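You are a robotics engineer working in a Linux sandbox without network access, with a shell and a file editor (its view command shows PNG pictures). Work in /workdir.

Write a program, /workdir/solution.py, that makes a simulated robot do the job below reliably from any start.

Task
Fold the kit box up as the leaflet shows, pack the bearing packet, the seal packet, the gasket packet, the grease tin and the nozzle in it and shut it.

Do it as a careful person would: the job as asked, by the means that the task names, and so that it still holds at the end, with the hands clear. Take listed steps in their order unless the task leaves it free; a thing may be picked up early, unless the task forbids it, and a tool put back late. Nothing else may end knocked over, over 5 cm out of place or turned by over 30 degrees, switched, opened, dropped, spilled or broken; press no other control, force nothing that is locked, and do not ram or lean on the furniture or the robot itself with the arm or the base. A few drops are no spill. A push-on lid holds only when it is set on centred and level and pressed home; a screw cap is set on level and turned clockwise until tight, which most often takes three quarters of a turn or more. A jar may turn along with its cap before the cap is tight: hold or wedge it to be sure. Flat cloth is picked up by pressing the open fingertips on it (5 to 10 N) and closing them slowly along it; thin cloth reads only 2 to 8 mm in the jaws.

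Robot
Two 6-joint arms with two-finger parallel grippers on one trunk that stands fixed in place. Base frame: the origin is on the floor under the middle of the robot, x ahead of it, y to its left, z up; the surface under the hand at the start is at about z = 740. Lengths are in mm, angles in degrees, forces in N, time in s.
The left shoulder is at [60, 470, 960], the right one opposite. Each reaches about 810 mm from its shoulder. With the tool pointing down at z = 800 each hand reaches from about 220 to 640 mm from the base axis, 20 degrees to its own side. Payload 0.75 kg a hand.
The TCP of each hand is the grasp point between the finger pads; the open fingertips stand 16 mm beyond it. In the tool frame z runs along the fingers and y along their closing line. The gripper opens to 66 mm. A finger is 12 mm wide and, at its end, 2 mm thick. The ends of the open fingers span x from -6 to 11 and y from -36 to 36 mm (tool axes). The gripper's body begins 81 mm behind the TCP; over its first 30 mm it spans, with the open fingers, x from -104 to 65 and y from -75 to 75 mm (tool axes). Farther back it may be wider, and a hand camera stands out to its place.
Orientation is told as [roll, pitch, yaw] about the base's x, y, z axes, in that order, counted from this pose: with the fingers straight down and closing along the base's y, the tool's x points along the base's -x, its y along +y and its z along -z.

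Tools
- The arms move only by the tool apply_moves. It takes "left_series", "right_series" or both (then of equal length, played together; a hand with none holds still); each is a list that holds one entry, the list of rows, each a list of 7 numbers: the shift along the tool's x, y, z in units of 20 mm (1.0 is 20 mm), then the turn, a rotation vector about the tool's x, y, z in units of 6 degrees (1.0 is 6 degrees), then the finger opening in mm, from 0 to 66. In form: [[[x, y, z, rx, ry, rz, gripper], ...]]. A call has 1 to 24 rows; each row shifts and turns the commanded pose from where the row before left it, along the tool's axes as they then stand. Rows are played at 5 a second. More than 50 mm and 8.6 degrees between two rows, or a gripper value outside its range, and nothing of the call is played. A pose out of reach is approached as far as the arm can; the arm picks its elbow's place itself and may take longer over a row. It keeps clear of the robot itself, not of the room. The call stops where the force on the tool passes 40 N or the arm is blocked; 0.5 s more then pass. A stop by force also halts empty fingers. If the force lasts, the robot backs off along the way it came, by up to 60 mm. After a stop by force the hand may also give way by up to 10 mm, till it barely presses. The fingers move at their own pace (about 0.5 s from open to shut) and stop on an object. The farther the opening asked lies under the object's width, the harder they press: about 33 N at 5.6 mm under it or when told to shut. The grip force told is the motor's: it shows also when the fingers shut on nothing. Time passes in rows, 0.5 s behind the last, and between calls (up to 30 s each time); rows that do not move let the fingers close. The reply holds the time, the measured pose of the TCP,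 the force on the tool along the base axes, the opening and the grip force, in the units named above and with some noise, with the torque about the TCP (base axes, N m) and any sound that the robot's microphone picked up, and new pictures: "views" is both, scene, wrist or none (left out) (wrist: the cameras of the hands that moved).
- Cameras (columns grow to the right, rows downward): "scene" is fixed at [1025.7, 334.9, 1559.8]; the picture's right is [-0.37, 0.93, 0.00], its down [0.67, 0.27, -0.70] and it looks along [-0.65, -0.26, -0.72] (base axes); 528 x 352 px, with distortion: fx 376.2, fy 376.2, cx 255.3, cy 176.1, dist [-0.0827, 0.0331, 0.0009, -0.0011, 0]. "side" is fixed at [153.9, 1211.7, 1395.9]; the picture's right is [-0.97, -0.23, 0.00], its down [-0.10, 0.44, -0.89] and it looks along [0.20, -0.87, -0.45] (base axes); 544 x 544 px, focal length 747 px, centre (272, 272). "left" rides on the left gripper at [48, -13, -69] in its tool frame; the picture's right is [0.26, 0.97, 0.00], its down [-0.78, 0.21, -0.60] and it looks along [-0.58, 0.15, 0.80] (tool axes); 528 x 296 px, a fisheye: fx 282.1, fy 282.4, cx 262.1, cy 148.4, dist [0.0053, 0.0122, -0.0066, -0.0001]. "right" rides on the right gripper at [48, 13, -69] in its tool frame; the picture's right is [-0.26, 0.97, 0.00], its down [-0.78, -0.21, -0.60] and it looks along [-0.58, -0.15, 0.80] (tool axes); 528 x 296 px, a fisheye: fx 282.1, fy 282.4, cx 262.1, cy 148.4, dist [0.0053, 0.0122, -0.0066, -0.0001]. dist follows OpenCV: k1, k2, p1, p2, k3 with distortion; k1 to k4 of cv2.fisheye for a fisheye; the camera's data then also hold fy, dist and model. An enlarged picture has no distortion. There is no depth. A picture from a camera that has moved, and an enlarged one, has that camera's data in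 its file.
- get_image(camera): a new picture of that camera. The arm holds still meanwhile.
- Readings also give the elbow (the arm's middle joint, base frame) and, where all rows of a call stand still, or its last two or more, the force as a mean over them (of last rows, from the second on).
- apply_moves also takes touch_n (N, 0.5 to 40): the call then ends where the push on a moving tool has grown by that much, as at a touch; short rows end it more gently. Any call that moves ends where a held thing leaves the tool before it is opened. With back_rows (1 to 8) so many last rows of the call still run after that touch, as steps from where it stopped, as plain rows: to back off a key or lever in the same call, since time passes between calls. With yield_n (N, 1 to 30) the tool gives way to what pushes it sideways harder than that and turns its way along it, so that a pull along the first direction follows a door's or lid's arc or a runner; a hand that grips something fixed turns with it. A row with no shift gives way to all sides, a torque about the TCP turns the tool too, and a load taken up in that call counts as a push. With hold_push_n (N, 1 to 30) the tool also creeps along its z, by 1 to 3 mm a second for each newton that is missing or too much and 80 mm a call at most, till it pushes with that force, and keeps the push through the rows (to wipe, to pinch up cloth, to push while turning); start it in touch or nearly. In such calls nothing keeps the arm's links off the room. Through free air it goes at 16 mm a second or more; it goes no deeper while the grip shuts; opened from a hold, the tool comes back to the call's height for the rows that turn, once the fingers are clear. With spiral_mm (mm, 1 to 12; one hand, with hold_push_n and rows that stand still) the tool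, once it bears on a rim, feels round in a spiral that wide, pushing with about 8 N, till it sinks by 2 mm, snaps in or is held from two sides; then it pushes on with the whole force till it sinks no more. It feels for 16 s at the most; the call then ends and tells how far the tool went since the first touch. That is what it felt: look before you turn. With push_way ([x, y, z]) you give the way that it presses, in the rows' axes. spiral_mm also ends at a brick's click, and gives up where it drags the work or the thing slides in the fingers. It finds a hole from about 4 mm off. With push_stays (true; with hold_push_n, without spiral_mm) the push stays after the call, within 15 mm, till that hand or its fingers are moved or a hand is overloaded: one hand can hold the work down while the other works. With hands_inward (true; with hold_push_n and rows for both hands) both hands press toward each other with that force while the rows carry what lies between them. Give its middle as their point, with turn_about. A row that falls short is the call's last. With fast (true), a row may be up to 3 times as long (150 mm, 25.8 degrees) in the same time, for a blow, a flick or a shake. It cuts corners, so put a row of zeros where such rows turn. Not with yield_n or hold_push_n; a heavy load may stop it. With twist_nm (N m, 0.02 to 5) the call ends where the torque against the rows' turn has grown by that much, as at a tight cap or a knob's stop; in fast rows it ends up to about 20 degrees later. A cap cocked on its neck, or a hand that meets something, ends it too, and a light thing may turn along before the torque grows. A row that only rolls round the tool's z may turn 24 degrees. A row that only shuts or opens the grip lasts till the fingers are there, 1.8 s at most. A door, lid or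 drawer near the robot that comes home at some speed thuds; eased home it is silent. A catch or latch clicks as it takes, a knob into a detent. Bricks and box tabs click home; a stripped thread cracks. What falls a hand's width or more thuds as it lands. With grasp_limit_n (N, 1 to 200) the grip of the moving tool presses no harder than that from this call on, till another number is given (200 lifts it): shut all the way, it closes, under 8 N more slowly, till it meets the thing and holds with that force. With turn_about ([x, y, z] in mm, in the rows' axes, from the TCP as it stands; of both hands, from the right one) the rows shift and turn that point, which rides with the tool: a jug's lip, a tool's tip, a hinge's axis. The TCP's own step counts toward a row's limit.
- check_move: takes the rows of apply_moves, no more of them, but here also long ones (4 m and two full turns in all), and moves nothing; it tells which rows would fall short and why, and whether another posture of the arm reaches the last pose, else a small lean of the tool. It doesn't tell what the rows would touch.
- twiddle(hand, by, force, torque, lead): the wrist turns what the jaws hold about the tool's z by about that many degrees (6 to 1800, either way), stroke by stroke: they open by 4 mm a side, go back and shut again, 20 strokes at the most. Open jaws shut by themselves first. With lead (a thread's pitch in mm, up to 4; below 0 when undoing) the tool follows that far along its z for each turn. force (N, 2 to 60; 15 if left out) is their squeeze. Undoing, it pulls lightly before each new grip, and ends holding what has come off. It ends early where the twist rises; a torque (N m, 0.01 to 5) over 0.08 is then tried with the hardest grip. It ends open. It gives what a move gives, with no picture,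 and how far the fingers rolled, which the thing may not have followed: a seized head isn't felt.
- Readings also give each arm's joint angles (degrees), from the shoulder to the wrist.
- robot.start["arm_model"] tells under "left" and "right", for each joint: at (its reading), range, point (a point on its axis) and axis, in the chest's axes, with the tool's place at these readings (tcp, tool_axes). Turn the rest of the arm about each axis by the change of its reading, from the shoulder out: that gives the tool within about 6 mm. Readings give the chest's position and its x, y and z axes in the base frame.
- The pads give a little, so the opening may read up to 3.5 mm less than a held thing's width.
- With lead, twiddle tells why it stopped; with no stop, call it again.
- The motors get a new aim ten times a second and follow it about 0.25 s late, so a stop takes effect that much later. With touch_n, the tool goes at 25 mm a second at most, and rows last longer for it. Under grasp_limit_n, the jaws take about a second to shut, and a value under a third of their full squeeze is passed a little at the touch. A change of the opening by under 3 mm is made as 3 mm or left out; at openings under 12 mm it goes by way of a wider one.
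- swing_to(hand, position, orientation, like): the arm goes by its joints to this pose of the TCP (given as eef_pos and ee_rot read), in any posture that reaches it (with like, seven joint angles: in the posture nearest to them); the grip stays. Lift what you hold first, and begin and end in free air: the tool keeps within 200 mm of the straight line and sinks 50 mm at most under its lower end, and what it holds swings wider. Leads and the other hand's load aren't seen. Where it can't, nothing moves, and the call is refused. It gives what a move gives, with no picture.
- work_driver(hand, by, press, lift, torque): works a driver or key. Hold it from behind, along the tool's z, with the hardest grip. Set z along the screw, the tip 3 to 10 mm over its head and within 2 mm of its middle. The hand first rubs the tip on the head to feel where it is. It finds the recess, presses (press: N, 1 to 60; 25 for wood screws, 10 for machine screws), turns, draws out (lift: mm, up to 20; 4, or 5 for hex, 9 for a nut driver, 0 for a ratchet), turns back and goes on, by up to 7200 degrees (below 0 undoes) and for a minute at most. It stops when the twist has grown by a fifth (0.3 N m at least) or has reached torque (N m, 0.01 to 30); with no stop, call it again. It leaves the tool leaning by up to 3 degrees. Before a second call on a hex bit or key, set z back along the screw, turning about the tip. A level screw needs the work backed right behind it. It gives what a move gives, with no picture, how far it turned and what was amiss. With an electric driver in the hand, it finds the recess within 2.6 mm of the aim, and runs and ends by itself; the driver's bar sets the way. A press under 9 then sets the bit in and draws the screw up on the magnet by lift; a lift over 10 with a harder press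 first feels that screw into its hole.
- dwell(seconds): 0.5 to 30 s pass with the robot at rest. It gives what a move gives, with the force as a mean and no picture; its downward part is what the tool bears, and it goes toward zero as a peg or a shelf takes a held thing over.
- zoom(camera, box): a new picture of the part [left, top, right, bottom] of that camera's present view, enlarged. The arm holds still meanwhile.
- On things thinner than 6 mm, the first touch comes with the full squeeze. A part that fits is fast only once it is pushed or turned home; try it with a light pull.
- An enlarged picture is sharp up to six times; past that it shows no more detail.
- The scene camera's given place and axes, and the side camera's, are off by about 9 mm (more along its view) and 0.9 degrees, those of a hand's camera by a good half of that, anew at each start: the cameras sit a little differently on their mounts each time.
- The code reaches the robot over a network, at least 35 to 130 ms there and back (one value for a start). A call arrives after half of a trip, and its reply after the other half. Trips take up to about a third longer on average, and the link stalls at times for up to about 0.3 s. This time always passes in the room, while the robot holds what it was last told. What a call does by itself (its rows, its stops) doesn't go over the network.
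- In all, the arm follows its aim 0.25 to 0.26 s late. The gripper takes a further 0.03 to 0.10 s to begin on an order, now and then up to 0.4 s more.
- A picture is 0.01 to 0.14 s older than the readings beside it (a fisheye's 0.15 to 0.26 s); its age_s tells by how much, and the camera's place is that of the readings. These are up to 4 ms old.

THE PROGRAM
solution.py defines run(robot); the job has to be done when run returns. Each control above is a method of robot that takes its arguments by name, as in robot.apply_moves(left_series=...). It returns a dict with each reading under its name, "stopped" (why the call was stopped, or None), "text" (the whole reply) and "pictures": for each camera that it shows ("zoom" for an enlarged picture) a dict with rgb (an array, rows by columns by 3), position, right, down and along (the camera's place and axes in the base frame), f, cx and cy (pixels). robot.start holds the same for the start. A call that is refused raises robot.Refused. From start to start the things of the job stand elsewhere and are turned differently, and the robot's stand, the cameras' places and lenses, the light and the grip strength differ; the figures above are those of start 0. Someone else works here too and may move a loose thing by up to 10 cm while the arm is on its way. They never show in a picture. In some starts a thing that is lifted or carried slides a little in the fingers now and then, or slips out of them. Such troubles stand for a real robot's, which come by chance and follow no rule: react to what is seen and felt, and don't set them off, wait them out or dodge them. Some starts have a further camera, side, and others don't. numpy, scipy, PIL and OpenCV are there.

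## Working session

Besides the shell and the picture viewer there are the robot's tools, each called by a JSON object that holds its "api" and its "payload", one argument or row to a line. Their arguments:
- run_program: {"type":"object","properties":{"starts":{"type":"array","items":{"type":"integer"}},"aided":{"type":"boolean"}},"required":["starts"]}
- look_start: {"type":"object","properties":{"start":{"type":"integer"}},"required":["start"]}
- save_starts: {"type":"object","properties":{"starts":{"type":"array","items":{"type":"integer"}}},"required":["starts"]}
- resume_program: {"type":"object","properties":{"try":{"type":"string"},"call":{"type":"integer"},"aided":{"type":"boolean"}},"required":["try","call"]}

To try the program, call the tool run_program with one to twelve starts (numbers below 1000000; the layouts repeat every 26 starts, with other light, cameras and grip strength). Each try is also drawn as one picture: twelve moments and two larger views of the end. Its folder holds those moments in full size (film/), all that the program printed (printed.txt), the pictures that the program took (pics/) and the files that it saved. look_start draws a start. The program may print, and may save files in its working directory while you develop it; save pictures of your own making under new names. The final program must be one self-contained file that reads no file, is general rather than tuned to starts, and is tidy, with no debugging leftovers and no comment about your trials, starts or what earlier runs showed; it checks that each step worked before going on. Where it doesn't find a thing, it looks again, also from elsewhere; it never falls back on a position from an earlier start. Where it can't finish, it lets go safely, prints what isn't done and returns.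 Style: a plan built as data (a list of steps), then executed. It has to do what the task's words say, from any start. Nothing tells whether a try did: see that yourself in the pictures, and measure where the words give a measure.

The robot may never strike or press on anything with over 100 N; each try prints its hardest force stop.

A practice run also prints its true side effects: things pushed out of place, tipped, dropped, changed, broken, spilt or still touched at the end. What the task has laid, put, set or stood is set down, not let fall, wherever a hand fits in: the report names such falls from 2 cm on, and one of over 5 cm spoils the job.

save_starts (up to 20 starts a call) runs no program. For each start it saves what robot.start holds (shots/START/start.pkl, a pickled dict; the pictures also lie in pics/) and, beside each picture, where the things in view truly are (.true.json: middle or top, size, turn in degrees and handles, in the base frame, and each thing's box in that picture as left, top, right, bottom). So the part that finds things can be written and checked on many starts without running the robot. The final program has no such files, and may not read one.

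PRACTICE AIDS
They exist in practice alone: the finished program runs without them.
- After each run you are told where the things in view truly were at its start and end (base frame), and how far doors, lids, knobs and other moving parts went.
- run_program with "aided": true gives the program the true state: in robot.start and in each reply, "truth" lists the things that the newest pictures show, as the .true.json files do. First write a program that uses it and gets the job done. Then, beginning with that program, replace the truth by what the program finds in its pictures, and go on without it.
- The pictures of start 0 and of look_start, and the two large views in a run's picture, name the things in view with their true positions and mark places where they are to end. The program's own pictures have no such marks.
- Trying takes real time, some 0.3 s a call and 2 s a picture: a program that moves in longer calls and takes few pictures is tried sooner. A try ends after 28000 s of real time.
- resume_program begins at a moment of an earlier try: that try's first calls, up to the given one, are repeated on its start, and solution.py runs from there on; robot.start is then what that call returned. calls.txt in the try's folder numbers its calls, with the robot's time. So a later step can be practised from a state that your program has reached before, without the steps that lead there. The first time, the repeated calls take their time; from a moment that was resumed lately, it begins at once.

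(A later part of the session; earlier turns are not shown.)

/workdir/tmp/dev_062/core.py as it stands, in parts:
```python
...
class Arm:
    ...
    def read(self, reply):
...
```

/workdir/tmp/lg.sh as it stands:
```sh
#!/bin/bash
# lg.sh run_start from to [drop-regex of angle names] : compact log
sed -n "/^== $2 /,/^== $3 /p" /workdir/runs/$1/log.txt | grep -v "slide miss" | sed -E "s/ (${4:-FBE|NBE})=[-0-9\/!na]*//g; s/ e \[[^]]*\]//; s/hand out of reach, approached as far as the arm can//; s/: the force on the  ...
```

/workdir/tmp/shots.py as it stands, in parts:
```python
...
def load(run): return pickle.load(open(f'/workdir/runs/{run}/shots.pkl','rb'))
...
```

```bash
cd /workdir; cp -r dev tmp/dev_063; for s in 8 3; do echo "#### $s"; tmp/lg.sh 063_start$s 12 15 'FBE|NBE|Fw|Nw' | cut -c1-150 | head -75; done
```

```text
#### 8
== 12 @576 1590s crease the wall top
588 ~ flat [390 -2 2] FFE=86 IW=154 NFE=88 WT=25 | l [-5 107 6] e[-7 8 1] w0.0 g23.4 r [1 -106 3] e[2 4 0] w0.0 g20.0
596 look l [391 -1 1] 0.87 WT=9/11 IW=90/88
== 13 @597 1651s fold the front wall up
618 ~ raised [389 1 1] FFE=88 FW=83 IW=36 NFE=88 WT=8 | l [-3 72 76] e[-5 6 4] w2.4 g19.6 r [5 -130 3] e[2 2 0] w0.0 g20.0
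628 look l [390 1 1] 0.86 FW=36/36 IW=66/65
== 14 @629 1749s lock
640 ~ steady -2.0 [389 0 1] BW=7 FFE=86 FW=55 IW=66 NFE=88 WT=8 | l [37 72 67] e[-8 5 0] w65.9 g0.3 r [0 -106 3] e[0 3 0] w0.0 g20.0
642 ~ steady -3.3 [389 0 1] BW=8 FFE=86 FW=57 IW=66 NFE=88 WT=8 | l [35 69 67] e[-10 2 0] w65.9 g1.2 r [0 -106 3] e[0 3 0] w0.0 g20.0
 !! 644 stopped in row 2 (left hand): the held thing left the tool
647 ~ steady -1.6 [390 -6 0] BW=13 FFE=108 FS=90 FW=59 IW=118 WT=3 | l [33 67 48] e[-9 -17 3] w38.1 g27.7 r [1 -102 3] e[-1 0 0] w0.0 g20.0
649 ~ steady -0.1 [390 -5 0] BW=13 FFE=109 FS=90 FW=59 IW=118 WT=3 | l [33 66 47] e[-10 -17 2] w38.1 g28.2 r [1 -103 3] e[-1 0 0] w0.0 g20.2
652 ~ steady 1.4 [390 -5 1] BW=11 FFE=107 FS=90 FW=59 IW=114 WT=8 | l [34 73 38] e[-10 -8 -2] w38.9 g30.3 r [-1 -103 3] e[-1 1 0] w0.0 g19.7
654 ~ steady 2.9 [390 -5 1] BW=11 FFE=107 FS=90 FW=60 IW=113 WT=8 | l [34 73 37] e[-11 -8 -2] w38.9 g29.9 r [-1 -103 3] e[-1 1 0] w0.0 g19.8
657 ~ steady 4.4 [390 -4 0] BW=8 FFE=106 FS=90 FW=60 IW=112 WT=10 | l [32 77 29] e[-11 -3 -5] w39.4 g30.3 r [1 -104 3] e[-1 1 0] w0.0 g19.9
659 ~ steady 5.2 [390 -4 0] BW=8 FFE=106 FS=90 FW=60 IW=112 WT=10 | l [32 77 29] e[-10 -3 -5] w39.4 g29.9 r [1 -104 3] e[-1 1 0] w0.0 g20.0
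662 ~ steady 5.0 [390 -3 0] BW=5 FFE=104 FS=90 FW=59 IW=111 WT=10 | l [32 79 20] e[-11 0 -9] w39.4 g30.1 r [1 -105 4] e[-1 1 1] w0.0 g20.0
667 ~ squeezed [391 -3 0] FFE=104 FS=89 FW=64 IW=109 WT=10 | l [33 79 9] e[-9 -4 -9] w39.4 g30.0 r [0 -105 3] e[-1 1 0] w0.0 g20.0
TROUBLE 667 lock - the inner wall hasn't come down over the ears []
680 look l [389 -1 0] 0.81 FW=41/40 WT=12/10 IW=82/83 FS=77/82 FFE=87/86 NS=77/86! NFE=88/93
690 ~ steady -2.0 [390 -4 0] BW=8 FFE=86 FS=82 FW=56 IW=83 WT=10 | l [42 65 62] e[-1 0 -1] w65.9 g0.1 r [-2 -107 3] e[-1 1 0] w0.0 g20.0
693 ~ steady 0.4 [391 -7 -1] BW=13 FFE=90 FS=91 FW=38 IW=118 WT=9 | l [42 84 46] e[2 2 1] w41.3 g29.8 r [0 -105 3] e[0 0 0] w0.0 g20.1
695 ~ steady -0.3 [391 -7 -1] BW=13 FFE=90 FS=91 FW=38 IW=118 WT=9 | l [42 84 45] e[2 2 1] w41.3 g30.5 r [0 -105 3] e[0 0 0] w0.0 g19.6
698 ~ steady -0.9 [391 -6 -1] BW=9 FFE=90 FS=85 FW=51 IW=108 WT=9 | l [43 84 34] e[2 3 -5] w40.8 g29.8 r [-1 -106 3] e[-1 0 0] w0.0 g19.7
700 ~ steady -1.8 [391 -6 -1] BW=8 FFE=90 FS=83 FW=54 IW=105 WT=9 | l [43 81 35] e[2 1 -4] w40.8 g30.2 r [-1 -106 3] e[-1 0 0] w0.0 g20.1
702 ~ steady -1.8 [391 -5 -1] BW=7 FFE=92 FS=83 FW=59 IW=104 WT=9 | l [43 79 31] e[2 1 -3] w40.8 g29.9 r [-1 -107 3] e[-1 0 0] w0.0 g19.8
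704 ~ steady -2.8 [391 -5 -1] BW=4 FFE=87 FS=82 FW=63 IW=100 WT=9 | l [42 77 24] e[2 -1 -4] w40.8 g29.7 r [-1 -107 3] e[-1 0 0] w0.0 g19.6
709 ~ squeezed [390 -4 0] FFE=86 FS=87 FW=61 IW=106 WT=11 | l [43 82 11] e[0 1 -7] w40.8 g30.1 r [-2 -107 3] e[-1 0 0] w0.0 g20.0
TROUBLE 709 lock - the inner wall hasn't come down over the ears []
720 look l [388 -3 0] 0.81 FW=41/40 WT=12/11 IW=83/83 FS=77/82 FFE=87/86 NS=77/86! NFE=88/90
728 ~ steady -2.0 [390 -5 0] BW=9 FFE=86 FS=82 FW=53 IW=83 WT=11 | l [43 65 61] e[0 1 -2] w65.9 g0.6 r [-4 -109 3] e[-2 -1 0] w0.0 g19.9
 !! 729 stopped in row 2 (left hand): the held thing left the tool
732 ~ steady 0.4 [391 -8 -1] BW=14 FFE=91 FS=92 FW=38 IW=118 WT=9 | l [42 81 45] e[2 0 0] w40.2 g30.2 r [-3 -107 3] e[-2 -2 0] w0.0 g20.0
734 ~ steady 0.4 [391 -8 -1] BW=13 FFE=90 FS=92 FW=38 IW=118 WT=9 | l [42 89 37] e[1 9 -2] w40.0 g30.0 r [-3 -107 3] e[-2 -2 0] w0.0 g19.6
736 ~ steady -1.1 [391 -8 -1] BW=13 FFE=90 FS=92 FW=38 IW=118 WT=9 | l [42 89 37] e[1 9 -2] w40.0 g30.0 r [-2 -107 3] e[-2 -2 0] w0.0 g20.3
739 ~ steady -2.6 [393 -8 -1] BW=14 FFE=91 FS=92 FW=38 IW=118 WT=9 | l [42 88 39] e[4 8 5] w40.0 g30.2 r [-4 -108 3] e[-1 -2 0] w0.0 g20.2
741 ~ steady -4.1 [392 -6 -1] BW=8 FFE=86 FS=82 FW=63 IW=97 WT=9 | l [42 74 32] e[2 -4 -2] w40.0 g29.8 r [-3 -109 3] e[-1 -2 0] w0.0 g20.2
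744 ~ steady -4.0 [392 -6 -1] BW=5 FFE=86 FS=82 FW=64 IW=96 WT=9 | l [41 74 24] e[1 -3 -5] w39.7 g29.4 r [-3 -109 3] e[-1 -1 0] w0.0 g19.9
746 ~ steady -3.2 [391 -6 -1] BW=6 FFE=86 FS=82 FW=61 IW=98 WT=10 | l [42 77 24] e[1 -1 -4] w39.7 g29.9 r [-2 -108 3] e[-2 -1 0] w0.0 g20.1
751 ~ squeezed [390 -4 0] FFE=85 FS=85 FW=62 IW=103 WT=11 | l [42 81 10] e[-2 2 -8] w39.7 g28.5 r [-3 -109 3] e[-1 0 0] w0.0 g20.2
TROUBLE 751 lock - the inner wall hasn't come down over the ears []
764 look l [389 -2 0] 0.81 FW=41/40 WT=12/11 IW=83/83 FS=77/82 FFE=87/85 NS=77/85! NFE=88/93
772 ~ steady -2.0 [390 -5 0] BW=8 FFE=85 FS=82 FW=55 IW=83 WT=11 | l [43 65 61] e[-1 0 -2] w65.9 g1.2 r [-3 -109 3] e[-2 -2 0] w0.0 g19.9
775 ~ steady 0.4 [392 -7 -1] BW=13 FFE=102 FS=92 FW=49 IW=116 WT=8 | l [43 75 49] e[2 -6 4] w40.5 g30.0 r [-3 -108 3] e[-2 -3 0] w0.0 g19.2
777 ~ steady 1.9 [392 -7 -1] BW=12 FFE=103 FS=92 FW=50 IW=115 WT=8 | l [42 75 48] e[2 -5 3] w40.5 g30.3 r [-3 -108 3] e[-2 -3 0] w0.0 g20.0
780 ~ steady 3.4 [391 -6 -1] BW=10 FFE=101 FS=92 FW=51 IW=114 WT=9 | l [42 81 38] e[1 2 -1] w40.8 g29.9 r [-2 -109 3] e[-2 -3 0] w0.0 g20.1
782 ~ steady 3.4 [391 -6 -1] BW=8 FFE=101 FS=92 FW=52 IW=114 WT=9 | l [42 84 32] e[1 5 -2] w40.8 g29.9 r [-2 -109 3] e[-2 -3 0] w0.0 g19.7
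784 ~ steady 1.9 [391 -5 -1] BW=8 FFE=102 FS=92 FW=54 IW=113 WT=9 | l [42 83 30] e[1 6 -5] w40.8 g29.8 r [-2 -110 3] e[-2 -3 0] w0.0 g19.7
787 ~ steady -0.6 [391 -5 -1] BW=4 FFE=98 FS=87 FW=58 IW=109 WT=10 | l [41 81 22] e[0 4 -7] w40.8 g30.0 r [-2 -110 3] e[-2 -3 0] w0.0 g19.9
789 ~ steady -1.7 [391 -5 -1] BW=4 FFE=97 FS=87 FW=58 IW=108 WT=10 | l [42 81 21] e[0 4 -8] w40.8 g29.5 r [-2 -110 3] e[-2 -3 0] w0.0 g19.8
795 ~ squeezed [391 -5 0] FFE=92 FS=90 FW=61 IW=110 WT=11 | l [43 83 11] e[0 2 -7] w40.8 g30.1 r [-4 -110 3] e[-2 -2 0] w0.0 g20.0
TROUBLE 795 lock - the inner wall hasn't come down over the ears []
END @801 2231s cpu 55
#### 3
== 12 @535 1550s crease the wall top
547 ~ flat [394 -15 2] FFE=87 IW=154 NFE=88 WT=25 | l [-1 102 6] e[-2 3 1] w0.0 g26.2 r [2 -108 3] e[2 2 0] w0.0 g19.4
555 look l [394 -15 2] 0.88 WT=9/11 IW=91/88
== 13 @556 1610s fold the front wall up
576 ~ raised [392 -19 1] FFE=88 FW=83 IW=35 NFE=88 WT=8 | l [1 72 75] e[0 0 4] w2.2 g20.8 r [3 -127 3] e[-2 -1 0] w0.0 g19.2
586 look l [393 -19 2] 0.86 FW=36/37 IW=65/65
== 14 @587 1713s lock
603 look l [395 0 1] 0.87 
612 ~ steady -2.0 [394 -1 0] BW=8 FFE=88 FS=77 FW=63 IW=65 WT=8 | l [42 68 69] e[-3 1 2] w65.9 g2.0 r [5 -106 3] e[3 3 0] w0.0 g19.3
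 !! 613 stopped in row 1 (left hand): the held thing left the tool
616 ~ steady 0.4 [394 -6 0] BW=11 FFE=107 FS=90 FW=56 IW=117 WT=4 | l [43 72 50] e[-2 -10 5] w40.6 g32.8 r [5 -105 3] e[3 -1 0] w0.0 g19.3
618 ~ steady 1.9 [394 -6 0] BW=10 FFE=107 FS=90 FW=57 IW=117 WT=4 | l [42 72 48] e[-3 -10 3] w40.6 g33.0 r [5 -105 3] e[3 -1 0] w0.0 g19.3
621 ~ steady 3.4 [394 -5 0] BW=8 FFE=106 FS=91 FW=58 IW=113 WT=9 | l [42 77 38] e[-3 -3 -1] w41.4 g32.8 r [5 -106 3] e[3 0 0] w0.0 g19.1
623 ~ steady 4.2 [394 -5 0] BW=8 FFE=106 FS=91 FW=58 IW=113 WT=9 | l [42 77 38] e[-3 -3 -2] w41.4 g32.8 r [5 -106 3] e[3 0 0] w0.0 g19.1
626 ~ steady 5.1 [394 -5 0] BW=6 FFE=106 FS=91 FW=58 IW=112 WT=9 | l [41 80 32] e[-4 1 -3] w41.4 g33.2 r [5 -105 3] e[3 0 0] w0.0 g19.7
628 ~ steady 4.1 [394 -5 0] BW=3 FFE=103 FS=91 FW=58 IW=112 WT=9 | l [41 82 22] e[-4 3 -7] w41.4 g33.3 r [5 -105 3] e[3 0 0] w0.0 g19.6
630 ~ steady 3.2 [394 -5 0] BW=3 FFE=101 FS=91 FW=58 IW=112 WT=9 | l [41 82 22] e[-4 3 -7] w41.4 g33.5 r [5 -105 3] e[3 0 0] w0.0 g19.0
636 ~ squeezed [394 -5 0] FFE=107 FS=90 FW=64 IW=109 WT=10 | l [42 81 14] e[-3 -3 -4] w41.6 g32.9 r [5 -106 3] e[3 0 0] w0.0 g19.0
TROUBLE 636 lock - the inner wall hasn't come down over the ears []
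649 look l [394 -3 1] 0.81 FW=41/40 WT=12/10 IW=80/83 FS=77/80 FFE=89/88 NS=79/86! NFE=88/88
660 ~ steady -2.0 [394 -5 0] BW=8 FFE=88 FS=80 FW=59 IW=83 WT=10 | l [43 65 62] e[-2 0 -2] w65.9 g1.8 r [3 -107 3] e[2 1 0] w0.0 g19.4
663 ~ steady 0.4 [397 -8 -1] BW=12 FFE=108 FS=92 FW=56 IW=118 WT=3 | l [43 71 56] e[3 -11 11] w40.9 g32.9 r [3 -105 3] e[2 0 0] w0.0 g19.4
665 ~ steady 1.9 [397 -8 -1] BW=11 FFE=108 FS=92 FW=57 IW=118 WT=3 | l [43 71 55] e[3 -11 10] w40.9 g32.9 r [3 -105 3] e[2 0 0] w0.0 g19.5
668 ~ steady 3.4 [396 -7 -1] BW=8 FFE=107 FS=92 FW=58 IW=113 WT=9 | l [42 78 41] e[1 -3 2] w42.0 g33.1 r [4 -105 3] e[2 1 0] w0.0 g19.3
670 ~ steady 4.1 [396 -7 -1] BW=8 FFE=107 FS=92 FW=58 IW=113 WT=9 | l [42 78 40] e[1 -2 1] w42.0 g33.4 r [4 -105 3] e[2 1 0] w0.0 g19.4
673 ~ steady 4.7 [396 -6 -1] BW=7 FFE=106 FS=92 FW=58 IW=113 WT=9 | l [41 80 35] e[1 1 1] w42.1 g33.1 r [4 -106 3] e[2 1 0] w0.0 g19.7
675 ~ steady 3.7 [396 -6 -1] BW=4 FFE=106 FS=92 FW=58 IW=113 WT=9 | l [40 81 26] e[0 3 -2] w42.1 g32.4 r [4 -106 3] e[2 1 0] w0.0 g20.0
677 ~ steady 2.8 [396 -6 0] BW=4 FFE=103 FS=92 FW=58 IW=113 WT=9 | l [42 80 27] e[0 3 -2] w42.0 g33.1 r [2 -106 3] e[2 1 0] w0.0 g18.7
683 ~ squeezed [396 -6 0] FFE=105 FS=90 FW=65 IW=109 WT=10 | l [42 80 16] e[0 -2 -2] w42.0 g32.7 r [2 -106 3] e[2 1 0] w0.0 g19.2
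TROUBLE 683 lock - the inner wall hasn't come down over the ears []
694 look l [395 -4 1] 0.82 FW=41/40 WT=12/10 IW=80/83 FS=77/80 FFE=89/88 NS=79/86! NFE=88/88
704 ~ steady -2.0 [396 -6 0] BW=8 FFE=88 FS=80 FW=55 IW=83 WT=10 | l [43 65 62] e[-1 1 -2] w65.9 g0.0 r [-1 -109 4] e[-1 0 1] w0.0 g19.2
 !! 705 stopped in row 2 (left hand): the held thing left the tool
708 ~ steady 0.4 [398 -9 -1] BW=12 FFE=104 FS=90 FW=52 IW=116 WT=6 | l [42 74 50] e[1 -7 5] w40.7 g33.1 r [-2 -107 3] e[-1 -2 0] w0.0 g19.2
710 ~ steady 1.9 [398 -9 -1] BW=11 FFE=104 FS=90 FW=53 IW=116 WT=6 | l [41 74 49] e[0 -7 4] w40.7 g32.6 r [-2 -107 3] e[-1 -2 0] w0.0 g19.0
713 ~ steady 3.4 [398 -8 -1] BW=9 FFE=103 FS=90 FW=54 IW=113 WT=9 | l [40 79 38] e[-1 0 -2] w41.3 g32.5 r [-2 -108 3] e[-1 -2 0] w0.0 g19.1
715 ~ steady 3.4 [398 -8 -1] BW=7 FFE=104 FS=91 FW=55 IW=113 WT=9 | l [40 82 32] e[-1 3 -2] w41.3 g33.5 r [-1 -108 3] e[-1 -2 0] w0.0 g18.9
717 ~ steady 2.6 [398 -8 -1] BW=7 FFE=104 FS=91 FW=56 IW=113 WT=9 | l [40 82 31] e[-1 3 -4] w41.3 g32.8 r [-1 -108 3] e[-1 -2 0] w0.0 g19.5
720 ~ steady 0.7 [398 -8 -1] BW=3 FFE=94 FS=90 FW=57 IW=112 WT=9 | l [40 82 21] e[-2 4 -8] w41.3 g33.2 r [-2 -108 3] e[-1 -2 0] w0.0 g19.8
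722 ~ steady -0.5 [398 -8 -1] BW=4 FFE=93 FS=90 FW=57 IW=112 WT=9 | l [40 82 21] e[-1 4 -8] w41.3 g33.0 r [-2 -108 3] e[-1 -2 0] w0.0 g18.5
728 ~ squeezed [397 -7 -1] FFE=91 FS=90 FW=63 IW=110 NFE=92 WT=11 | l [40 81 12] e[-2 -1 -6] w41.3 g33.1 r [0 -109 3] e[-1 -1 0] w0.0 g19.4
TROUBLE 728 lock - the inner wall hasn't come down over the ears []
741 look l [396 -6 0] 0.81 FW=41/40 WT=12/11 IW=81/83 FS=77/80 FFE=89/88 NS=79/86! NFE=88/88
751 ~ steady -2.0 [396 -8 -1] BW=7 FFE=88 FS=80 FW=60 IW=83 WT=11 | l [43 65 63] e[-2 1 0] w65.9 g0.0 r [0 -109 4] e[-1 0 1] w0.0 g19.8
 !! 752 stopped in row 3 (left hand): the held thing left the tool
755 ~ steady 0.4 [398 -9 -2] FFE=89 FS=87 FW=77 IW=105 WT=13 | l [41 79 46] e[1 0 1] w29.8 g0.2 r [0 -110 3] e[0 -3 0] w0.0 g19.9
757 ~ steady 0.4 [398 -9 -2] FFE=89 FS=90 FW=80 IW=114 WT=14 | l [41 77 42] e[1 -1 3] w27.7 g3.5 r [0 -110 3] e[0 -2 0] w0.0 g19.4
759 ~ steady 0.4 [398 -9 -2] FFE=89 FS=90 FW=83 IW=121 WT=9 | l [42 76 40] e[1 -2 6] w25.5 g8.4 r [0 -110 3] e[0 -2 0] w0.0 g19.3
761 ~ steady -0.6 [398 -9 -2] FFE=90 FS=89 FW=90 IW=134 WT=17 | l [38 73 30] e[-2 -4 1] w19.0 g0.7 r [0 -110 3] e[-1 -2 0] w0.0 g19.1
763 ~ steady 0.4 [398 -9 -2] FFE=90 FS=89 FW=90 IW=135 WT=17 | l [38 74 29] e[-3 -3 0] w19.2 g2.2 r [0 -110 3] e[-1 -2 0] w0.0 g19.7
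769 ~ squeezed [398 -8 -2] FFE=90 FS=90 FW=91 IW=125 NFE=90 WT=52 | l [39 77 25] e[-2 -4 7] w8.8 g32.6 r [1 -110 3] e[0 -2 0] w0.0 g19.7
776 look r [400 -8 -1] 0.9 
 !! 786 heard: click, click
787 ~ pressed 79.0 [400 -8 -1] FFE=90 FS=89 FW=90 IW=98 NFE=90 NS=89 WT=82 | l [40 78 17] e[2 1 -1] w9.2 g3.5 r [-64 78 53] e[3 -3 2] w0.0 g16.4
 !! 792 right : row 4 (row 4: the arm would meet the other arm; short by 16.0
801 look l [401 -7 -1] 0.88 FW=92/89 WT=87/86 IW=106/94! FS=90/89 FFE=90/90 NS=90/89 NFE=90/90
== 15 @802 2306s crease the lid flap
```

```bash
cd /workdir; for s in 063_start4 063_start6 063_start9 063_start11 063_start12 063_start13; do echo "#### $s"; tmp/lg.sh $s 14 15 'FBE|NBE|Fw|Nw' | sed -E 's/ r \[[^]]*\] e\[[^]]*\] w0.0 g[0-9.]*//' | cut -c1-130 | grep -v "^==" | head -32; done
```

```text
#### 063_start4
643 ~ steady -2.0 [394 -4 0] BW=4 FFE=90 FS=78 FW=74 IW=67 WT=8 | l [49 67 68] e[3 1 1] w66.0 g0.7
646 ~ steady 0.4 [394 -4 0] FFE=99 FS=82 FW=83 IW=92 WT=11 | l [49 75 51] e[3 -2 6] w30.1 g3.4
648 ~ steady 1.0 [394 -4 0] FFE=99 FS=82 FW=82 IW=93 WT=11 | l [49 75 50] e[4 -2 5] w29.9 g2.4
650 ~ steady 1.0 [394 -4 0] FFE=98 FS=86 FW=83 IW=101 WT=11 | l [50 75 48] e[4 -1 8] w28.3 g4.3
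652 ~ steady 1.0 [394 -4 0] FFE=99 FS=87 FW=86 IW=104 WT=11 | l [50 74 47] e[4 -1 13] w24.8 g2.8
654 ~ steady -0.0 [394 -4 0] FFE=94 FS=83 FW=91 IW=100 WT=11 | l [49 71 49] e[3 -3 20] w20.7 g2.7
656 ~ steady 0.9 [394 -4 0] FFE=94 FS=83 FW=91 IW=100 WT=11 | l [49 71 49] e[3 -3 20] w20.5 g3.4
662 ~ squeezed [396 -5 -1] FFE=91 FS=84 FW=91 IW=120 WT=11 | l [49 76 48] e[7 -5 30] w11.3 g28.9
665 ~ squeezed [396 -5 -1] FFE=90 FS=84 FW=91 IW=121 WT=11 | l [50 76 48] e[7 -5 30] w10.8 g29.5
668 ~ squeezed [396 -6 -1] FFE=91 FS=84 FW=91 IW=118 WT=11 | l [50 76 48] e[8 -6 30] w12.0 g28.8
671 ~ squeezed [396 -6 -1] FFE=91 FS=84 FW=91 IW=118 WT=11 | l [50 76 48] e[8 -6 30] w12.2 g29.1
679 look r [400 -8 -1] 0.9 WT=59/12! IW=121/130!
690 ~ pressed 79.0 [405 -13 -2] FFE=92 FS=84 FW=91 IW=108 NFE=93 NS=86 WT=19 | l [49 75 48] e[9 -10 30] w13.8 g4.2
696 ~ again [405 -13 -2] FFE=91 FS=83 FW=91 IW=114 NFE=91 NS=85 WT=9 | l [50 74 48] e[10 -11 30] w14.0 g29.1
701 ~ pressed 79.0 [405 -14 -3] FFE=92 FS=83 FW=91 IW=105 NFE=93 NS=85 WT=19 | l [49 76 48] e[11 -11 30] w15.0 g4.2
707 ~ again [405 -14 -3] FFE=90 FS=83 FW=90 IW=116 NFE=90 NS=85 WT=8 | l [50 76 48] e[11 -11 30] w13.6 g29.1
712 ~ pressed 79.0 [405 -14 -3] FFE=92 FS=84 FW=91 IW=107 NFE=92 NS=85 WT=20 | l [50 76 48] e[12 -11 30] w13.8 g2.8
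718 ~ again [405 -13 -3] FFE=90 FS=83 FW=90 IW=116 NFE=90 NS=85 WT=10 | l [50 76 48] e[12 -10 30] w13.1 g28.8
723 ~ pressed 79.0 [406 -13 -3] FFE=91 FS=84 FW=91 IW=110 NFE=91 NS=85 WT=20 | l [50 76 48] e[12 -10 30] w13.1 g2.8
729 ~ again [407 -13 -2] FFE=90 FS=83 FW=90 IW=115 NFE=90 NS=85 WT=10 | l [50 76 48] e[12 -9 30] w13.3 g29.1
734 ~ pressed 79.0 [407 -13 -2] FFE=92 FS=83 FW=91 IW=102 NFE=93 NS=85 WT=24 | l [51 76 48] e[13 -10 30] w14.5 g4.0
740 ~ again [407 -13 -3] FFE=90 FS=83 FW=90 IW=115 NFE=90 NS=85 WT=12 | l [50 77 48] e[13 -9 30] w13.1 g29.0
745 ~ pressed 79.0 [407 -12 -3] FFE=92 FS=84 FW=91 IW=104 NFE=92 NS=85 WT=28 | l [50 76 48] e[13 -9 30] w12.7 g4.2
751 ~ again [407 -12 -3] FFE=90 FS=84 FW=90 IW=115 NFE=90 NS=85 WT=23 | l [50 77 48] e[14 -8 30] w10.3 g28.8
756 ~ pressed 79.0 [407 -12 -3] FFE=92 FS=86 FW=91 IW=97 NFE=92 NS=86 WT=48 | l [50 77 48] e[14 -8 30] w10.8 g4.8
762 ~ again [405 -12 -4] FFE=91 FS=86 FW=91 IW=113 NFE=91 NS=86 WT=37 | l [50 77 48] e[13 -8 30] w9.2 g29.1
767 ~ pressed 81.5 [405 -12 -4] FFE=91 FS=86 FW=91 IW=109 NFE=91 NS=86 WT=38 | l [50 78 48] e[13 -8 30] w10.1 g3.7
TROUBLE 771 lock - the tabs haven't clicked []
778 look l [408 -23 -4] 0.87 FW=53/53 WT=38/32 IW=76/82! FS=77/83 FFE=92/86 NS=79/85 NFE=87/87
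795 look l [403 2 0] 0.87 IW=75/82!
803 ~ steady -2.0 [401 0 -1] FFE=102 FS=83 FW=83 IW=75 WT=29 | l [49 63 66] e[3 -2 3] w66.0 g0.0
805 ~ steady -1.4 [401 0 -1] FFE=102 FS=83 FW=83 IW=75 WT=29 | l [49 62 66] e[3 -2 3] w66.0 g0.2
#### 063_start6
631 ~ steady -2.0 [394 -8 -1] BW=4 FFE=89 FS=81 FW=77 IW=60 WT=8 | l [43 68 65] e[-3 0 -3] w65.9 g1.5
634 ~ steady 0.4 [397 -11 -2] FFE=89 FS=87 FW=79 IW=105 WT=14 | l [41 79 45] e[0 -2 0] w29.9 g0.3
636 ~ steady 0.4 [397 -11 -2] FFE=89 FS=89 FW=83 IW=116 WT=15 | l [41 77 39] e[0 -3 0] w27.2 g1.0
638 ~ steady 1.2 [397 -11 -2] FFE=89 FS=89 FW=83 IW=116 WT=15 | l [41 77 39] e[0 -3 0] w27.4 g1.6
641 ~ steady 1.9 [397 -11 -2] FFE=89 FS=89 FW=85 IW=124 WT=10 | l [41 76 38] e[0 -3 4] w24.6 g9.8
643 ~ steady 2.7 [397 -11 -2] FFE=89 FS=90 FW=86 IW=125 WT=11 | l [41 76 37] e[0 -3 3] w24.2 g7.6
646 ~ steady 2.5 [396 -9 -2] FFE=90 FS=89 FW=90 IW=135 WT=19 | l [40 76 28] e[-3 0 -1] w20.3 g2.6
651 ~ squeezed [396 -9 -2] FFE=90 FS=90 FW=91 IW=126 WT=51 | l [40 78 23] e[-2 -3 5] w9.1 g33.0
657 look r [398 -9 -2] 0.97 
666 ~ pressed 79.0 [398 -12 -2] FFE=90 FS=89 FW=90 IW=116 NFE=90 NS=90 WT=64 | l [40 81 21] e[2 -1 3] w8.5 g12.9
 !! 668 heard: click, click
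 !! 671 right : row 3 (row 3: the arm would meet the other arm; short by 15.0
 !! 672 left : row 1 (row 1: the arm would meet the other arm; short by 6.0 m
 REFUSED 673 swing_to it found no way there; nothing moved
 !! 674 right : row 2 (row 2: the arm would meet the other arm; short by 35.0
 !! 676 left : row 8 (row 8: the arm would meet the other arm; short by 28.0 
 REFUSED 678 swing_to it found no way there; nothing moved
 !! 679 left : row 1 (row 1: the arm would meet the other arm; short by 4.0 m
680 look l [400 -13 -1] 0.94 FW=89/89 WT=87/87 IW=117/92! FS=90/89 FFE=90/90 NS=90/90 NFE=90/90
#### 063_start9
552 ~ steady -2.0 [394 -1 1] BW=6 FFE=90 FS=79 FW=66 IW=70 WT=8 | l [48 69 69] e[2 3 3] w66.0 g0.1
554 ~ steady -2.9 [394 -1 1] BW=6 FFE=90 FS=79 FW=68 IW=70 WT=8 | l [48 68 69] e[1 2 3] w66.0 g0.0
557 ~ steady -0.5 [396 -2 0] FFE=95 FS=82 FW=76 IW=95 WT=10 | l [46 80 51] e[4 1 7] w31.2 g0.1
559 ~ steady -0.5 [396 -2 0] FFE=97 FS=87 FW=79 IW=104 WT=10 | l [47 78 48] e[4 0 9] w27.8 g3.5
561 ~ steady -0.5 [396 -2 0] FFE=89 FS=88 FW=84 IW=118 WT=12 | l [47 76 41] e[4 -2 7] w23.7 g0.6
563 ~ steady -1.5 [396 -2 0] FFE=90 FS=89 FW=88 IW=130 WT=14 | l [44 74 35] e[1 -3 6] w19.2 g1.2
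565 ~ steady -0.6 [396 -2 0] FFE=90 FS=89 FW=88 IW=130 WT=14 | l [43 74 35] e[1 -3 6] w19.5 g1.8
571 ~ squeezed [395 -2 0] FFE=90 FS=90 FW=91 IW=132 WT=32 | l [45 75 30] e[1 -7 12] w12.5 g20.9
574 ~ squeezed [395 -1 0] FFE=90 FS=90 FW=91 IW=130 WT=39 | l [43 77 26] e[-1 -4 8] w11.4 g32.8
577 ~ squeezed [394 0 1] FFE=90 FS=90 FW=91 IW=128 WT=45 | l [44 76 25] e[-2 -3 7] w10.1 g33.4
583 look r [395 2 1] 0.8 
594 ~ pressed 79.0 [396 4 0] FFE=90 FS=88 FW=90 IW=106 NFE=90 NS=88 WT=74 | l [44 78 24] e[2 3 6] w9.1 g4.8
 !! 596 heard: click, click
606 look l [396 6 0] 0.78 FW=92/89 WT=87/83 IW=103/96! FS=90/89 FFE=90/90 NS=90/89 NFE=90/90
#### 063_start11
594 ~ steady -2.0 [395 -8 0] BW=5 FFE=88 FS=78 FW=73 IW=64 WT=8 | l [45 66 67] e[-1 0 0] w66.0 g0.0
597 ~ steady 0.4 [398 -11 -1] FFE=98 FS=82 FW=79 IW=94 WT=11 | l [43 77 51] e[2 -2 6] w30.7 g2.5
599 ~ steady 0.4 [398 -11 -1] FFE=89 FS=89 FW=80 IW=112 WT=14 | l [44 78 44] e[2 0 5] w26.4 g0.2
601 ~ steady 0.4 [398 -10 -1] FFE=89 FS=89 FW=82 IW=117 WT=13 | l [44 76 42] e[2 -1 8] w25.1 g5.0
603 ~ steady -0.6 [398 -10 -1] FFE=90 FS=89 FW=89 IW=132 WT=17 | l [41 72 33] e[0 -4 4] w19.1 g1.0
605 ~ steady 0.5 [398 -10 -1] FFE=90 FS=89 FW=89 IW=132 WT=17 | l [41 72 33] e[0 -4 4] w19.1 g1.5
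611 ~ squeezed [397 -10 -1] FFE=90 FS=90 FW=91 IW=127 WT=45 | l [42 76 28] e[0 -5 10] w10.2 g32.8
617 look r [399 -9 -1] 0.91 
 !! 626 heard: click, click
627 ~ pressed 79.0 [398 -9 -1] FFE=90 FS=89 FW=90 IW=101 NFE=90 NS=89 WT=79 | l [42 78 19] e[1 1 1] w9.2 g3.9
639 look l [399 -9 -1] 0.87 FW=91/89 WT=87/82 IW=106/97! FS=90/89 FFE=90/90 NS=90/89 NFE=90/90
#### 063_start12
803 ~ steady -2.0 [396 -9 -1] BW=5 FFE=88 FS=76 FW=76 IW=64 NFE=87 WT=8 | l [47 66 69] e[2 0 1] w66.1 g0.1
806 ~ steady 0.4 [396 -9 -1] FFE=92 FS=80 FW=85 IW=90 NFE=89 WT=10 | l [48 72 51] e[3 -4 6] w31.0 g1.1
808 ~ steady 1.5 [396 -9 -1] FFE=88 FS=81 FW=82 IW=94 NFE=88 WT=12 | l [48 75 50] e[3 -1 5] w30.7 g0.1
810 ~ steady 1.5 [396 -9 -1] FFE=88 FS=83 FW=84 IW=100 NFE=88 WT=12 | l [48 74 48] e[3 -1 8] w28.4 g3.4
812 ~ steady 1.5 [396 -9 -1] FFE=89 FS=82 FW=87 IW=102 NFE=89 WT=12 | l [48 73 47] e[3 -2 13] w24.1 g2.7
814 ~ steady 0.5 [396 -9 -1] FFE=92 FS=82 FW=91 IW=101 NFE=93 WT=12 | l [48 72 48] e[2 -3 19] w19.7 g3.3
816 ~ steady 1.3 [397 -9 -1] FFE=92 FS=82 FW=91 IW=101 NFE=93 WT=12 | l [47 72 48] e[2 -3 19] w19.4 g2.4
822 ~ squeezed [398 -10 -1] FFE=90 FS=84 FW=91 IW=118 NFE=90 WT=9 | l [50 74 48] e[6 -6 30] w12.2 g32.3
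825 ~ squeezed [399 -11 -1] FFE=90 FS=84 FW=91 IW=119 NFE=90 WT=9 | l [49 75 47] e[6 -6 29] w12.2 g32.1
 !! 826 left : row 1 (row 1: the arm can't take that pose from this posture; 
 !! 827 stopped in row 3 (left hand) 48 N 
TROUBLE 827 lock - stopped in row 3 (left hand) 48 N 
840 look l [398 -15 -2] 0.87 FW=53/52 WT=12/11 IW=79/81 FS=76/80 FFE=89/87 NS=80/84 NFE=86/86
858 look l [398 -1 -1] 0.73 
866 ~ steady -2.0 [398 -2 -1] FFE=88 FS=80 FW=83 IW=81 NFE=88 WT=11 | l [43 62 64] e[-2 -1 0] w66.1 g0.2
869 ~ steady 0.4 [398 -3 -2] FFE=88 FS=82 FW=83 IW=98 NFE=88 WT=12 | l [42 76 47] e[-1 -3 2] w31.9 g0.5
871 ~ steady 1.1 [398 -3 -2] FFE=88 FS=82 FW=83 IW=98 NFE=88 WT=12 | l [42 76 47] e[-1 -3 2] w31.9 g1.0
874 ~ steady 1.8 [398 -3 -2] FFE=89 FS=84 FW=84 IW=105 NFE=89 WT=12 | l [42 75 45] e[-1 -3 6] w27.8 g4.1
876 ~ steady 2.6 [398 -3 -2] FFE=89 FS=85 FW=84 IW=107 NFE=89 WT=12 | l [42 75 44] e[-1 -3 5] w27.5 g3.1
879 ~ steady 3.4 [398 -3 -2] FFE=89 FS=88 FW=89 IW=127 NFE=89 WT=15 | l [42 77 35] e[-1 -1 1] w24.1 g2.5
881 ~ steady 2.4 [398 -3 -1] FFE=90 FS=88 FW=90 IW=132 NFE=90 WT=20 | l [43 75 31] e[-2 0 2] w19.7 g3.0
886 ~ squeezed [398 -2 -1] FFE=90 FS=89 FW=91 IW=127 NFE=90 WT=42 | l [43 76 28] e[-1 -4 10] w11.3 g22.5
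889 ~ squeezed [398 -2 -1] FFE=90 FS=89 FW=91 IW=126 NFE=90 WT=47 | l [42 77 24] e[-3 -3 6] w9.9 g31.9
895 look r [398 -1 -1] 0.92 
 !! 905 heard: click, click
906 ~ pressed 79.0 [396 0 -2] FFE=90 FS=89 FW=90 IW=100 NFE=90 NS=89 WT=80 | l [42 78 21] e[0 1 3] w9.3 g4.9
918 look l [396 1 -2] 0.86 FW=91/89 WT=87/85 IW=106/94! FS=90/89 FFE=90/90 NS=90/89 NFE=90/90
#### 063_start13
559 ~ steady -2.0 [390 -10 1] BW=5 FFE=88 FS=78 FW=70 IW=65 WT=8 | l [46 70 67] e[1 2 0] w66.0 g0.1
562 ~ steady 0.4 [393 -12 0] FFE=105 FS=84 FW=75 IW=98 WT=12 | l [44 80 50] e[3 0 5] w30.7 g3.7
564 ~ steady 0.4 [393 -12 0] FFE=105 FS=91 FW=77 IW=106 WT=12 | l [44 79 47] e[2 -1 8] w28.6 g5.5
566 ~ steady 0.4 [393 -12 0] FFE=104 FS=92 FW=79 IW=108 WT=12 | l [44 79 47] e[3 -1 12] w26.8 g9.5
568 ~ steady -0.6 [393 -12 0] FFE=104 FS=92 FW=83 IW=112 WT=7 | l [44 77 46] e[3 -1 17] w22.9 g10.5
573 ~ squeezed [393 -12 0] FFE=101 FS=92 FW=91 IW=120 WT=6 | l [44 73 44] e[3 -11 26] w17.7 g19.6
576 ~ squeezed [393 -10 0] FFE=90 FS=88 FW=90 IW=128 WT=39 | l [41 76 29] e[0 -6 11] w12.2 g23.9
579 ~ squeezed [392 -9 1] FFE=90 FS=89 FW=91 IW=126 WT=46 | l [42 76 25] e[-2 -3 7] w10.9 g23.8
582 ~ squeezed [391 -9 1] FFE=90 FS=89 FW=91 IW=124 WT=53 | l [41 78 22] e[-3 -1 4] w9.1 g23.8
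588 look r [394 -7 1] 0.91 
599 ~ pressed 79.0 [391 -6 1] FFE=90 FS=89 FW=90 IW=103 NFE=90 NS=89 WT=77 | l [42 78 20] e[1 2 2] w9.1 g4.1
 !! 601 heard: click, click
611 look l [392 -6 2] 0.88 FW=92/90 WT=87/80! IW=106/99! FS=90/89 FFE=90/90 NS=90/89 NFE=90/90
```

```bash
cd /workdir; cat > tmp/sides.py <<'E'
import sys,pickle,re
for r in sys.argv[1:]:
    sh=pickle.load(open(f'/workdir/runs/{r}/shots.pkl','rb'))
    log=open(f'/workdir/runs/{r}/log.txt').read()
    steps={int(a):int(b) for a,b in re.findall(r'== (\d+) @(\d+)',log)}
    flip=r.endswith(('t15','t17'))
    near,far=('left','right') if flip else ('right','left')
    out=[];last=None
    for i,e in enumerate(sh):
        if e[0]=='look':
            st=max(k for k,v in steps.items() if v<=e[1]);kn=sh[i-1][5]
            if 7<=st<=13:
                s=f"{kn[f'kit box {near} side']['now']:.0f}/{kn[f'kit box {far} side']['now']:.0f}"
                if s!=last: out.append(f'{st}:{s}')
                last=s
    print(r[2:],*out)
E
python3 tmp/sides.py 062_start{1,10,17,24,7} 063_start{3,4,6,8,9,11,12,13}; for s in 062_start1 062_start10 062_start17 062_start24 062_start7; do echo "#### $s"; tmp/lg.sh $s 14 15 'FBE|NBE|Fw|Nw' | sed -E 's/ r \[[^]]*\] e\[[^]]*\] w0.0 g[0-9.]*//' | cut -c1-120 | grep -v "^==" | head -9; done
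```

```text
2_start1 7:74/22 7:74/41 7:74/66 7:74/65 7:74/76 7:74/80 8:85/80 9:82/75 10:78/80 10:80/79
2_start10 7:75/24 7:75/43 7:75/74 7:75/81 7:75/82 8:86/82 9:82/82 9:82/80 10:81/82 10:82/78
2_start17 7:74/30 7:74/59 7:74/76 7:74/81 8:84/81 9:79/82 9:79/79 10:84/82 10:80/78
2_start24 7:75/27 7:75/46 7:75/68 7:75/78 7:75/82 8:86/82 9:79/82 9:81/80 10:86/82 10:81/80
2_start7 7:75/9 7:75/28 7:75/60 7:75/74 7:75/80 8:75/79 8:86/79 9:78/80 9:80/76 10:86/80 10:82/76
3_start3 7:75/12 7:75/30 7:75/61 7:75/72 7:75/80 8:86/80 9:84/80 9:80/78 10:83/80 10:81/77
3_start4 7:75/24 7:75/41 7:75/70 7:75/80 7:75/81 8:85/81 9:83/82 9:81/78 10:85/82 10:81/78
3_start6 7:74/11 7:74/30 7:74/57 7:74/76 7:74/81 8:86/80 9:87/81 9:82/79 10:81/81 10:80/81
3_start8 7:75/26 7:75/35 7:75/66 7:75/73 7:75/80 7:75/82 8:75/81 8:85/81 9:72/82 9:73/82 10:86/82 10:80/77
3_start9 7:75/27 7:75/54 7:75/72 7:75/79 7:75/81 8:85/81 9:79/81 9:80/78 10:86/81 10:81/79
3_start11 7:75/29 7:75/60 7:75/75 7:75/80 8:82/80 9:81/80 9:78/77 10:83/81 10:78/78
3_start12 7:76/26 7:76/56 7:76/74 7:76/80 8:86/80 9:84/80 9:82/75 10:86/80 10:82/76
3_start13 7:75/28 7:75/59 7:75/76 7:75/81 8:85/81 9:82/78 10:85/81 10:82/78
#### 062_start1
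611 ~ stood [394 -8 0] BW=4 FFE=88 FS=79 FW=76 IW=64 WT=8 | l [45 65 66] e[0 -1 -2] w66.1 g0.8
612 ~ stood [394 -8 0] BW=4 FFE=88 FS=79 FW=76 IW=64 WT=8 | l [45 65 66] e[0 -1 -2] w66.1 g0.8
615 ~ [83 14 102 42] [395 -8 0] FFE=103 FS=83 FW=91 IW=90 WT=12 | l [42 66 48] e[-1 -8 3] w30.8 g0.0
617 ~ [86 16 122 36] [395 -9 0] FFE=91 FS=82 FW=91 IW=106 WT=12 | l [43 69 44] e[-1 -6 7] w26.9 g7.7
619 ~ [90 20 132 27] [395 -9 -1] FFE=91 FS=83 FW=91 IW=110 WT=12 | l [42 70 43] e[0 -5 14] w22.1 g10.8
624 ~ squeezed [396 -9 -1] FFE=90 FS=86 FW=90 IW=123 WT=19 | l [43 74 41] e[2 -7 23] w14.8 g19.0
627 ~ squeezed [396 -9 -1] FFE=90 FS=87 FW=91 IW=125 WT=47 | l [42 76 27] e[1 -5 9] w10.6 g33.2
630 ~ squeezed [395 -9 -1] FFE=90 FS=88 FW=91 IW=122 WT=57 | l [42 78 23] e[0 -3 5] w7.8 g33.0
636 look r [395 -7 -1] 0.9 
#### 062_start10
584 ~ stood [397 -5 0] FFE=88 FS=78 FW=80 IW=66 WT=8 | l [44 66 69] e[-1 1 1] w66.0 g0.4
585 ~ stood [397 -5 0] FFE=88 FS=78 FW=80 IW=66 WT=8 | l [44 66 69] e[-1 1 1] w66.0 g0.4
588 ~ [83 14 102 42] [397 -5 0] FFE=97 FS=81 FW=91 IW=89 WT=11 | l [42 66 50] e[-3 -6 5] w31.5 g0.8
590 ~ [86 16 122 36] [397 -5 0] FFE=95 FS=82 FW=91 IW=98 WT=10 | l [42 66 49] e[-3 -6 12] w29.2 g8.9
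592 ~ [90 20 132 27] [397 -5 0] FFE=95 FS=83 FW=91 IW=99 WT=10 | l [43 70 50] e[-2 -3 21] w22.1 g5.9
597 ~ squeezed [399 -6 0] FFE=90 FS=84 FW=91 IW=120 WT=10 | l [43 75 49] e[0 -4 31] w11.6 g20.0
600 ~ squeezed [399 -6 0] FFE=90 FS=85 FW=91 IW=123 WT=11 | l [43 75 49] e[0 -3 31] w10.8 g19.7
603 ~ squeezed [399 -6 0] FFE=91 FS=84 FW=91 IW=119 WT=12 | l [44 75 49] e[1 -4 31] w11.7 g19.6
606 ~ squeezed [399 -6 0] FFE=91 FS=84 FW=91 IW=120 WT=12 | l [44 75 49] e[1 -4 31] w11.4 g20.1
#### 062_start17
531 ~ stood [386 3 179] FFE=87 FS=78 FW=82 IW=63 WT=8 | r [46 67 69] e[0 1 1] w65.8 g0.2 l [1 -113 3] e[-1 -2 0] w0.0 g1
532 ~ stood [386 3 179] FFE=87 FS=78 FW=82 IW=63 WT=8 | r [46 67 69] e[0 1 1] w65.8 g0.2 l [1 -113 3] e[-1 -2 0] w0.0 g1
535 ~ [83 14 102 42] [386 3 179] FFE=97 FS=81 FW=91 IW=91 WT=10 | r [43 67 48] e[-3 -6 3] w31.8 g2.7 l [1 -113 3] e[-1 -
537 ~ [86 16 122 36] [387 3 179] FFE=91 FS=83 FW=91 IW=108 WT=15 | r [43 70 43] e[-2 -3 6] w25.9 g4.6 l [0 -113 3] e[-1 
539 ~ [90 20 132 27] [387 3 179] FFE=91 FS=83 FW=91 IW=112 WT=14 | r [43 72 43] e[-2 -2 14] w21.1 g12.9 l [1 -113 3] e[-
544 ~ squeezed [388 4 179] FFE=90 FS=86 FW=90 IW=126 WT=19 | r [45 75 41] e[1 -4 23] w13.6 g20.4 l [0 -113 3] e[0 -3 0] 
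547 ~ squeezed [388 4 179] FFE=90 FS=87 FW=90 IW=125 WT=44 | r [45 77 29] e[1 -3 11] w11.5 g32.0 l [0 -113 3] e[0 -3 0] 
550 ~ squeezed [388 4 179] FFE=90 FS=88 FW=91 IW=124 WT=51 | r [44 78 29] e[1 -2 11] w9.0 g32.7 l [0 -113 3] e[0 -3 0] w
558 look l [389 4 179] 0.7 WIDE
#### 062_start24
562 ~ stood [385 7 4] FFE=87 FS=80 FW=77 IW=66 WT=8 | l [43 69 70] e[-3 2 3] w66.1 g0.0
564 ~ stood [385 7 4] FFE=87 FS=80 FW=78 IW=66 WT=8 | l [43 68 70] e[-3 1 3] w66.1 g0.0
567 ~ [83 14 102 42] [385 7 4] FFE=90 FS=83 FW=85 IW=100 WT=11 | l [40 71 46] e[-5 -4 2] w31.3 g1.8
569 ~ [86 16 122 36] [385 7 4] FFE=91 FS=83 FW=91 IW=110 WT=14 | l [40 70 41] e[-5 -5 5] w26.3 g7.0
571 ~ [90 20 132 27] [385 7 4] FFE=91 FS=84 FW=91 IW=114 WT=13 | l [40 71 41] e[-6 -4 12] w21.4 g10.5
576 ~ squeezed [385 7 4] FFE=90 FS=86 FW=90 IW=127 WT=22 | l [41 74 38] e[-5 -6 20] w14.4 g17.4
579 ~ squeezed [385 7 4] FFE=90 FS=87 FW=90 IW=126 WT=37 | l [41 75 31] e[-4 -5 13] w13.1 g24.9
582 ~ squeezed [385 7 4] FFE=90 FS=88 FW=91 IW=126 WT=43 | l [41 76 31] e[-5 -4 13] w11.3 g25.1
585 ~ squeezed [385 7 4] FFE=90 FS=88 FW=91 IW=126 WT=42 | l [41 76 31] e[-5 -4 13] w11.2 g25.2
#### 062_start7
652 ~ stood [391 2 2] BW=5 FFE=87 FS=76 FW=70 IW=68 WT=8 | l [45 68 68] e[-2 2 1] w66.0 g0.1
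654 ~ stood [391 2 2] BW=5 FFE=87 FS=76 FW=71 IW=68 WT=8 | l [44 67 68] e[-2 1 1] w66.0 g0.1
657 ~ [83 14 102 42] [391 2 2] FFE=100 FS=80 FW=92 IW=84 WT=10 | l [43 66 51] e[-3 -7 7] w30.4 g0.1
659 ~ [86 16 122 36] [391 2 2] FFE=100 FS=81 FW=92 IW=88 WT=11 | l [44 66 52] e[-2 -9 15] w28.8 g13.5
661 ~ [90 20 132 27] [392 2 2] FFE=100 FS=82 FW=92 IW=90 WT=11 | l [43 68 51] e[-2 -6 22] w22.5 g11.2
 !! 662 stopped in row 6 (left hand) 40 N 
TROUBLE 662 lock - stopped in row 6 (left hand) 40 N 
675 look l [392 1 1] 0.78 FW=54/52 WT=14/11 IW=81/86 FS=75/80 FFE=89/86 NS=80/83 NFE=87/87
687 ~ raised [396 1 1] FFE=86 FW=50 IW=86 NFE=87 WT=11 | l [-9 61 71] e[-4 -7 0] w0.0 g2.5
```

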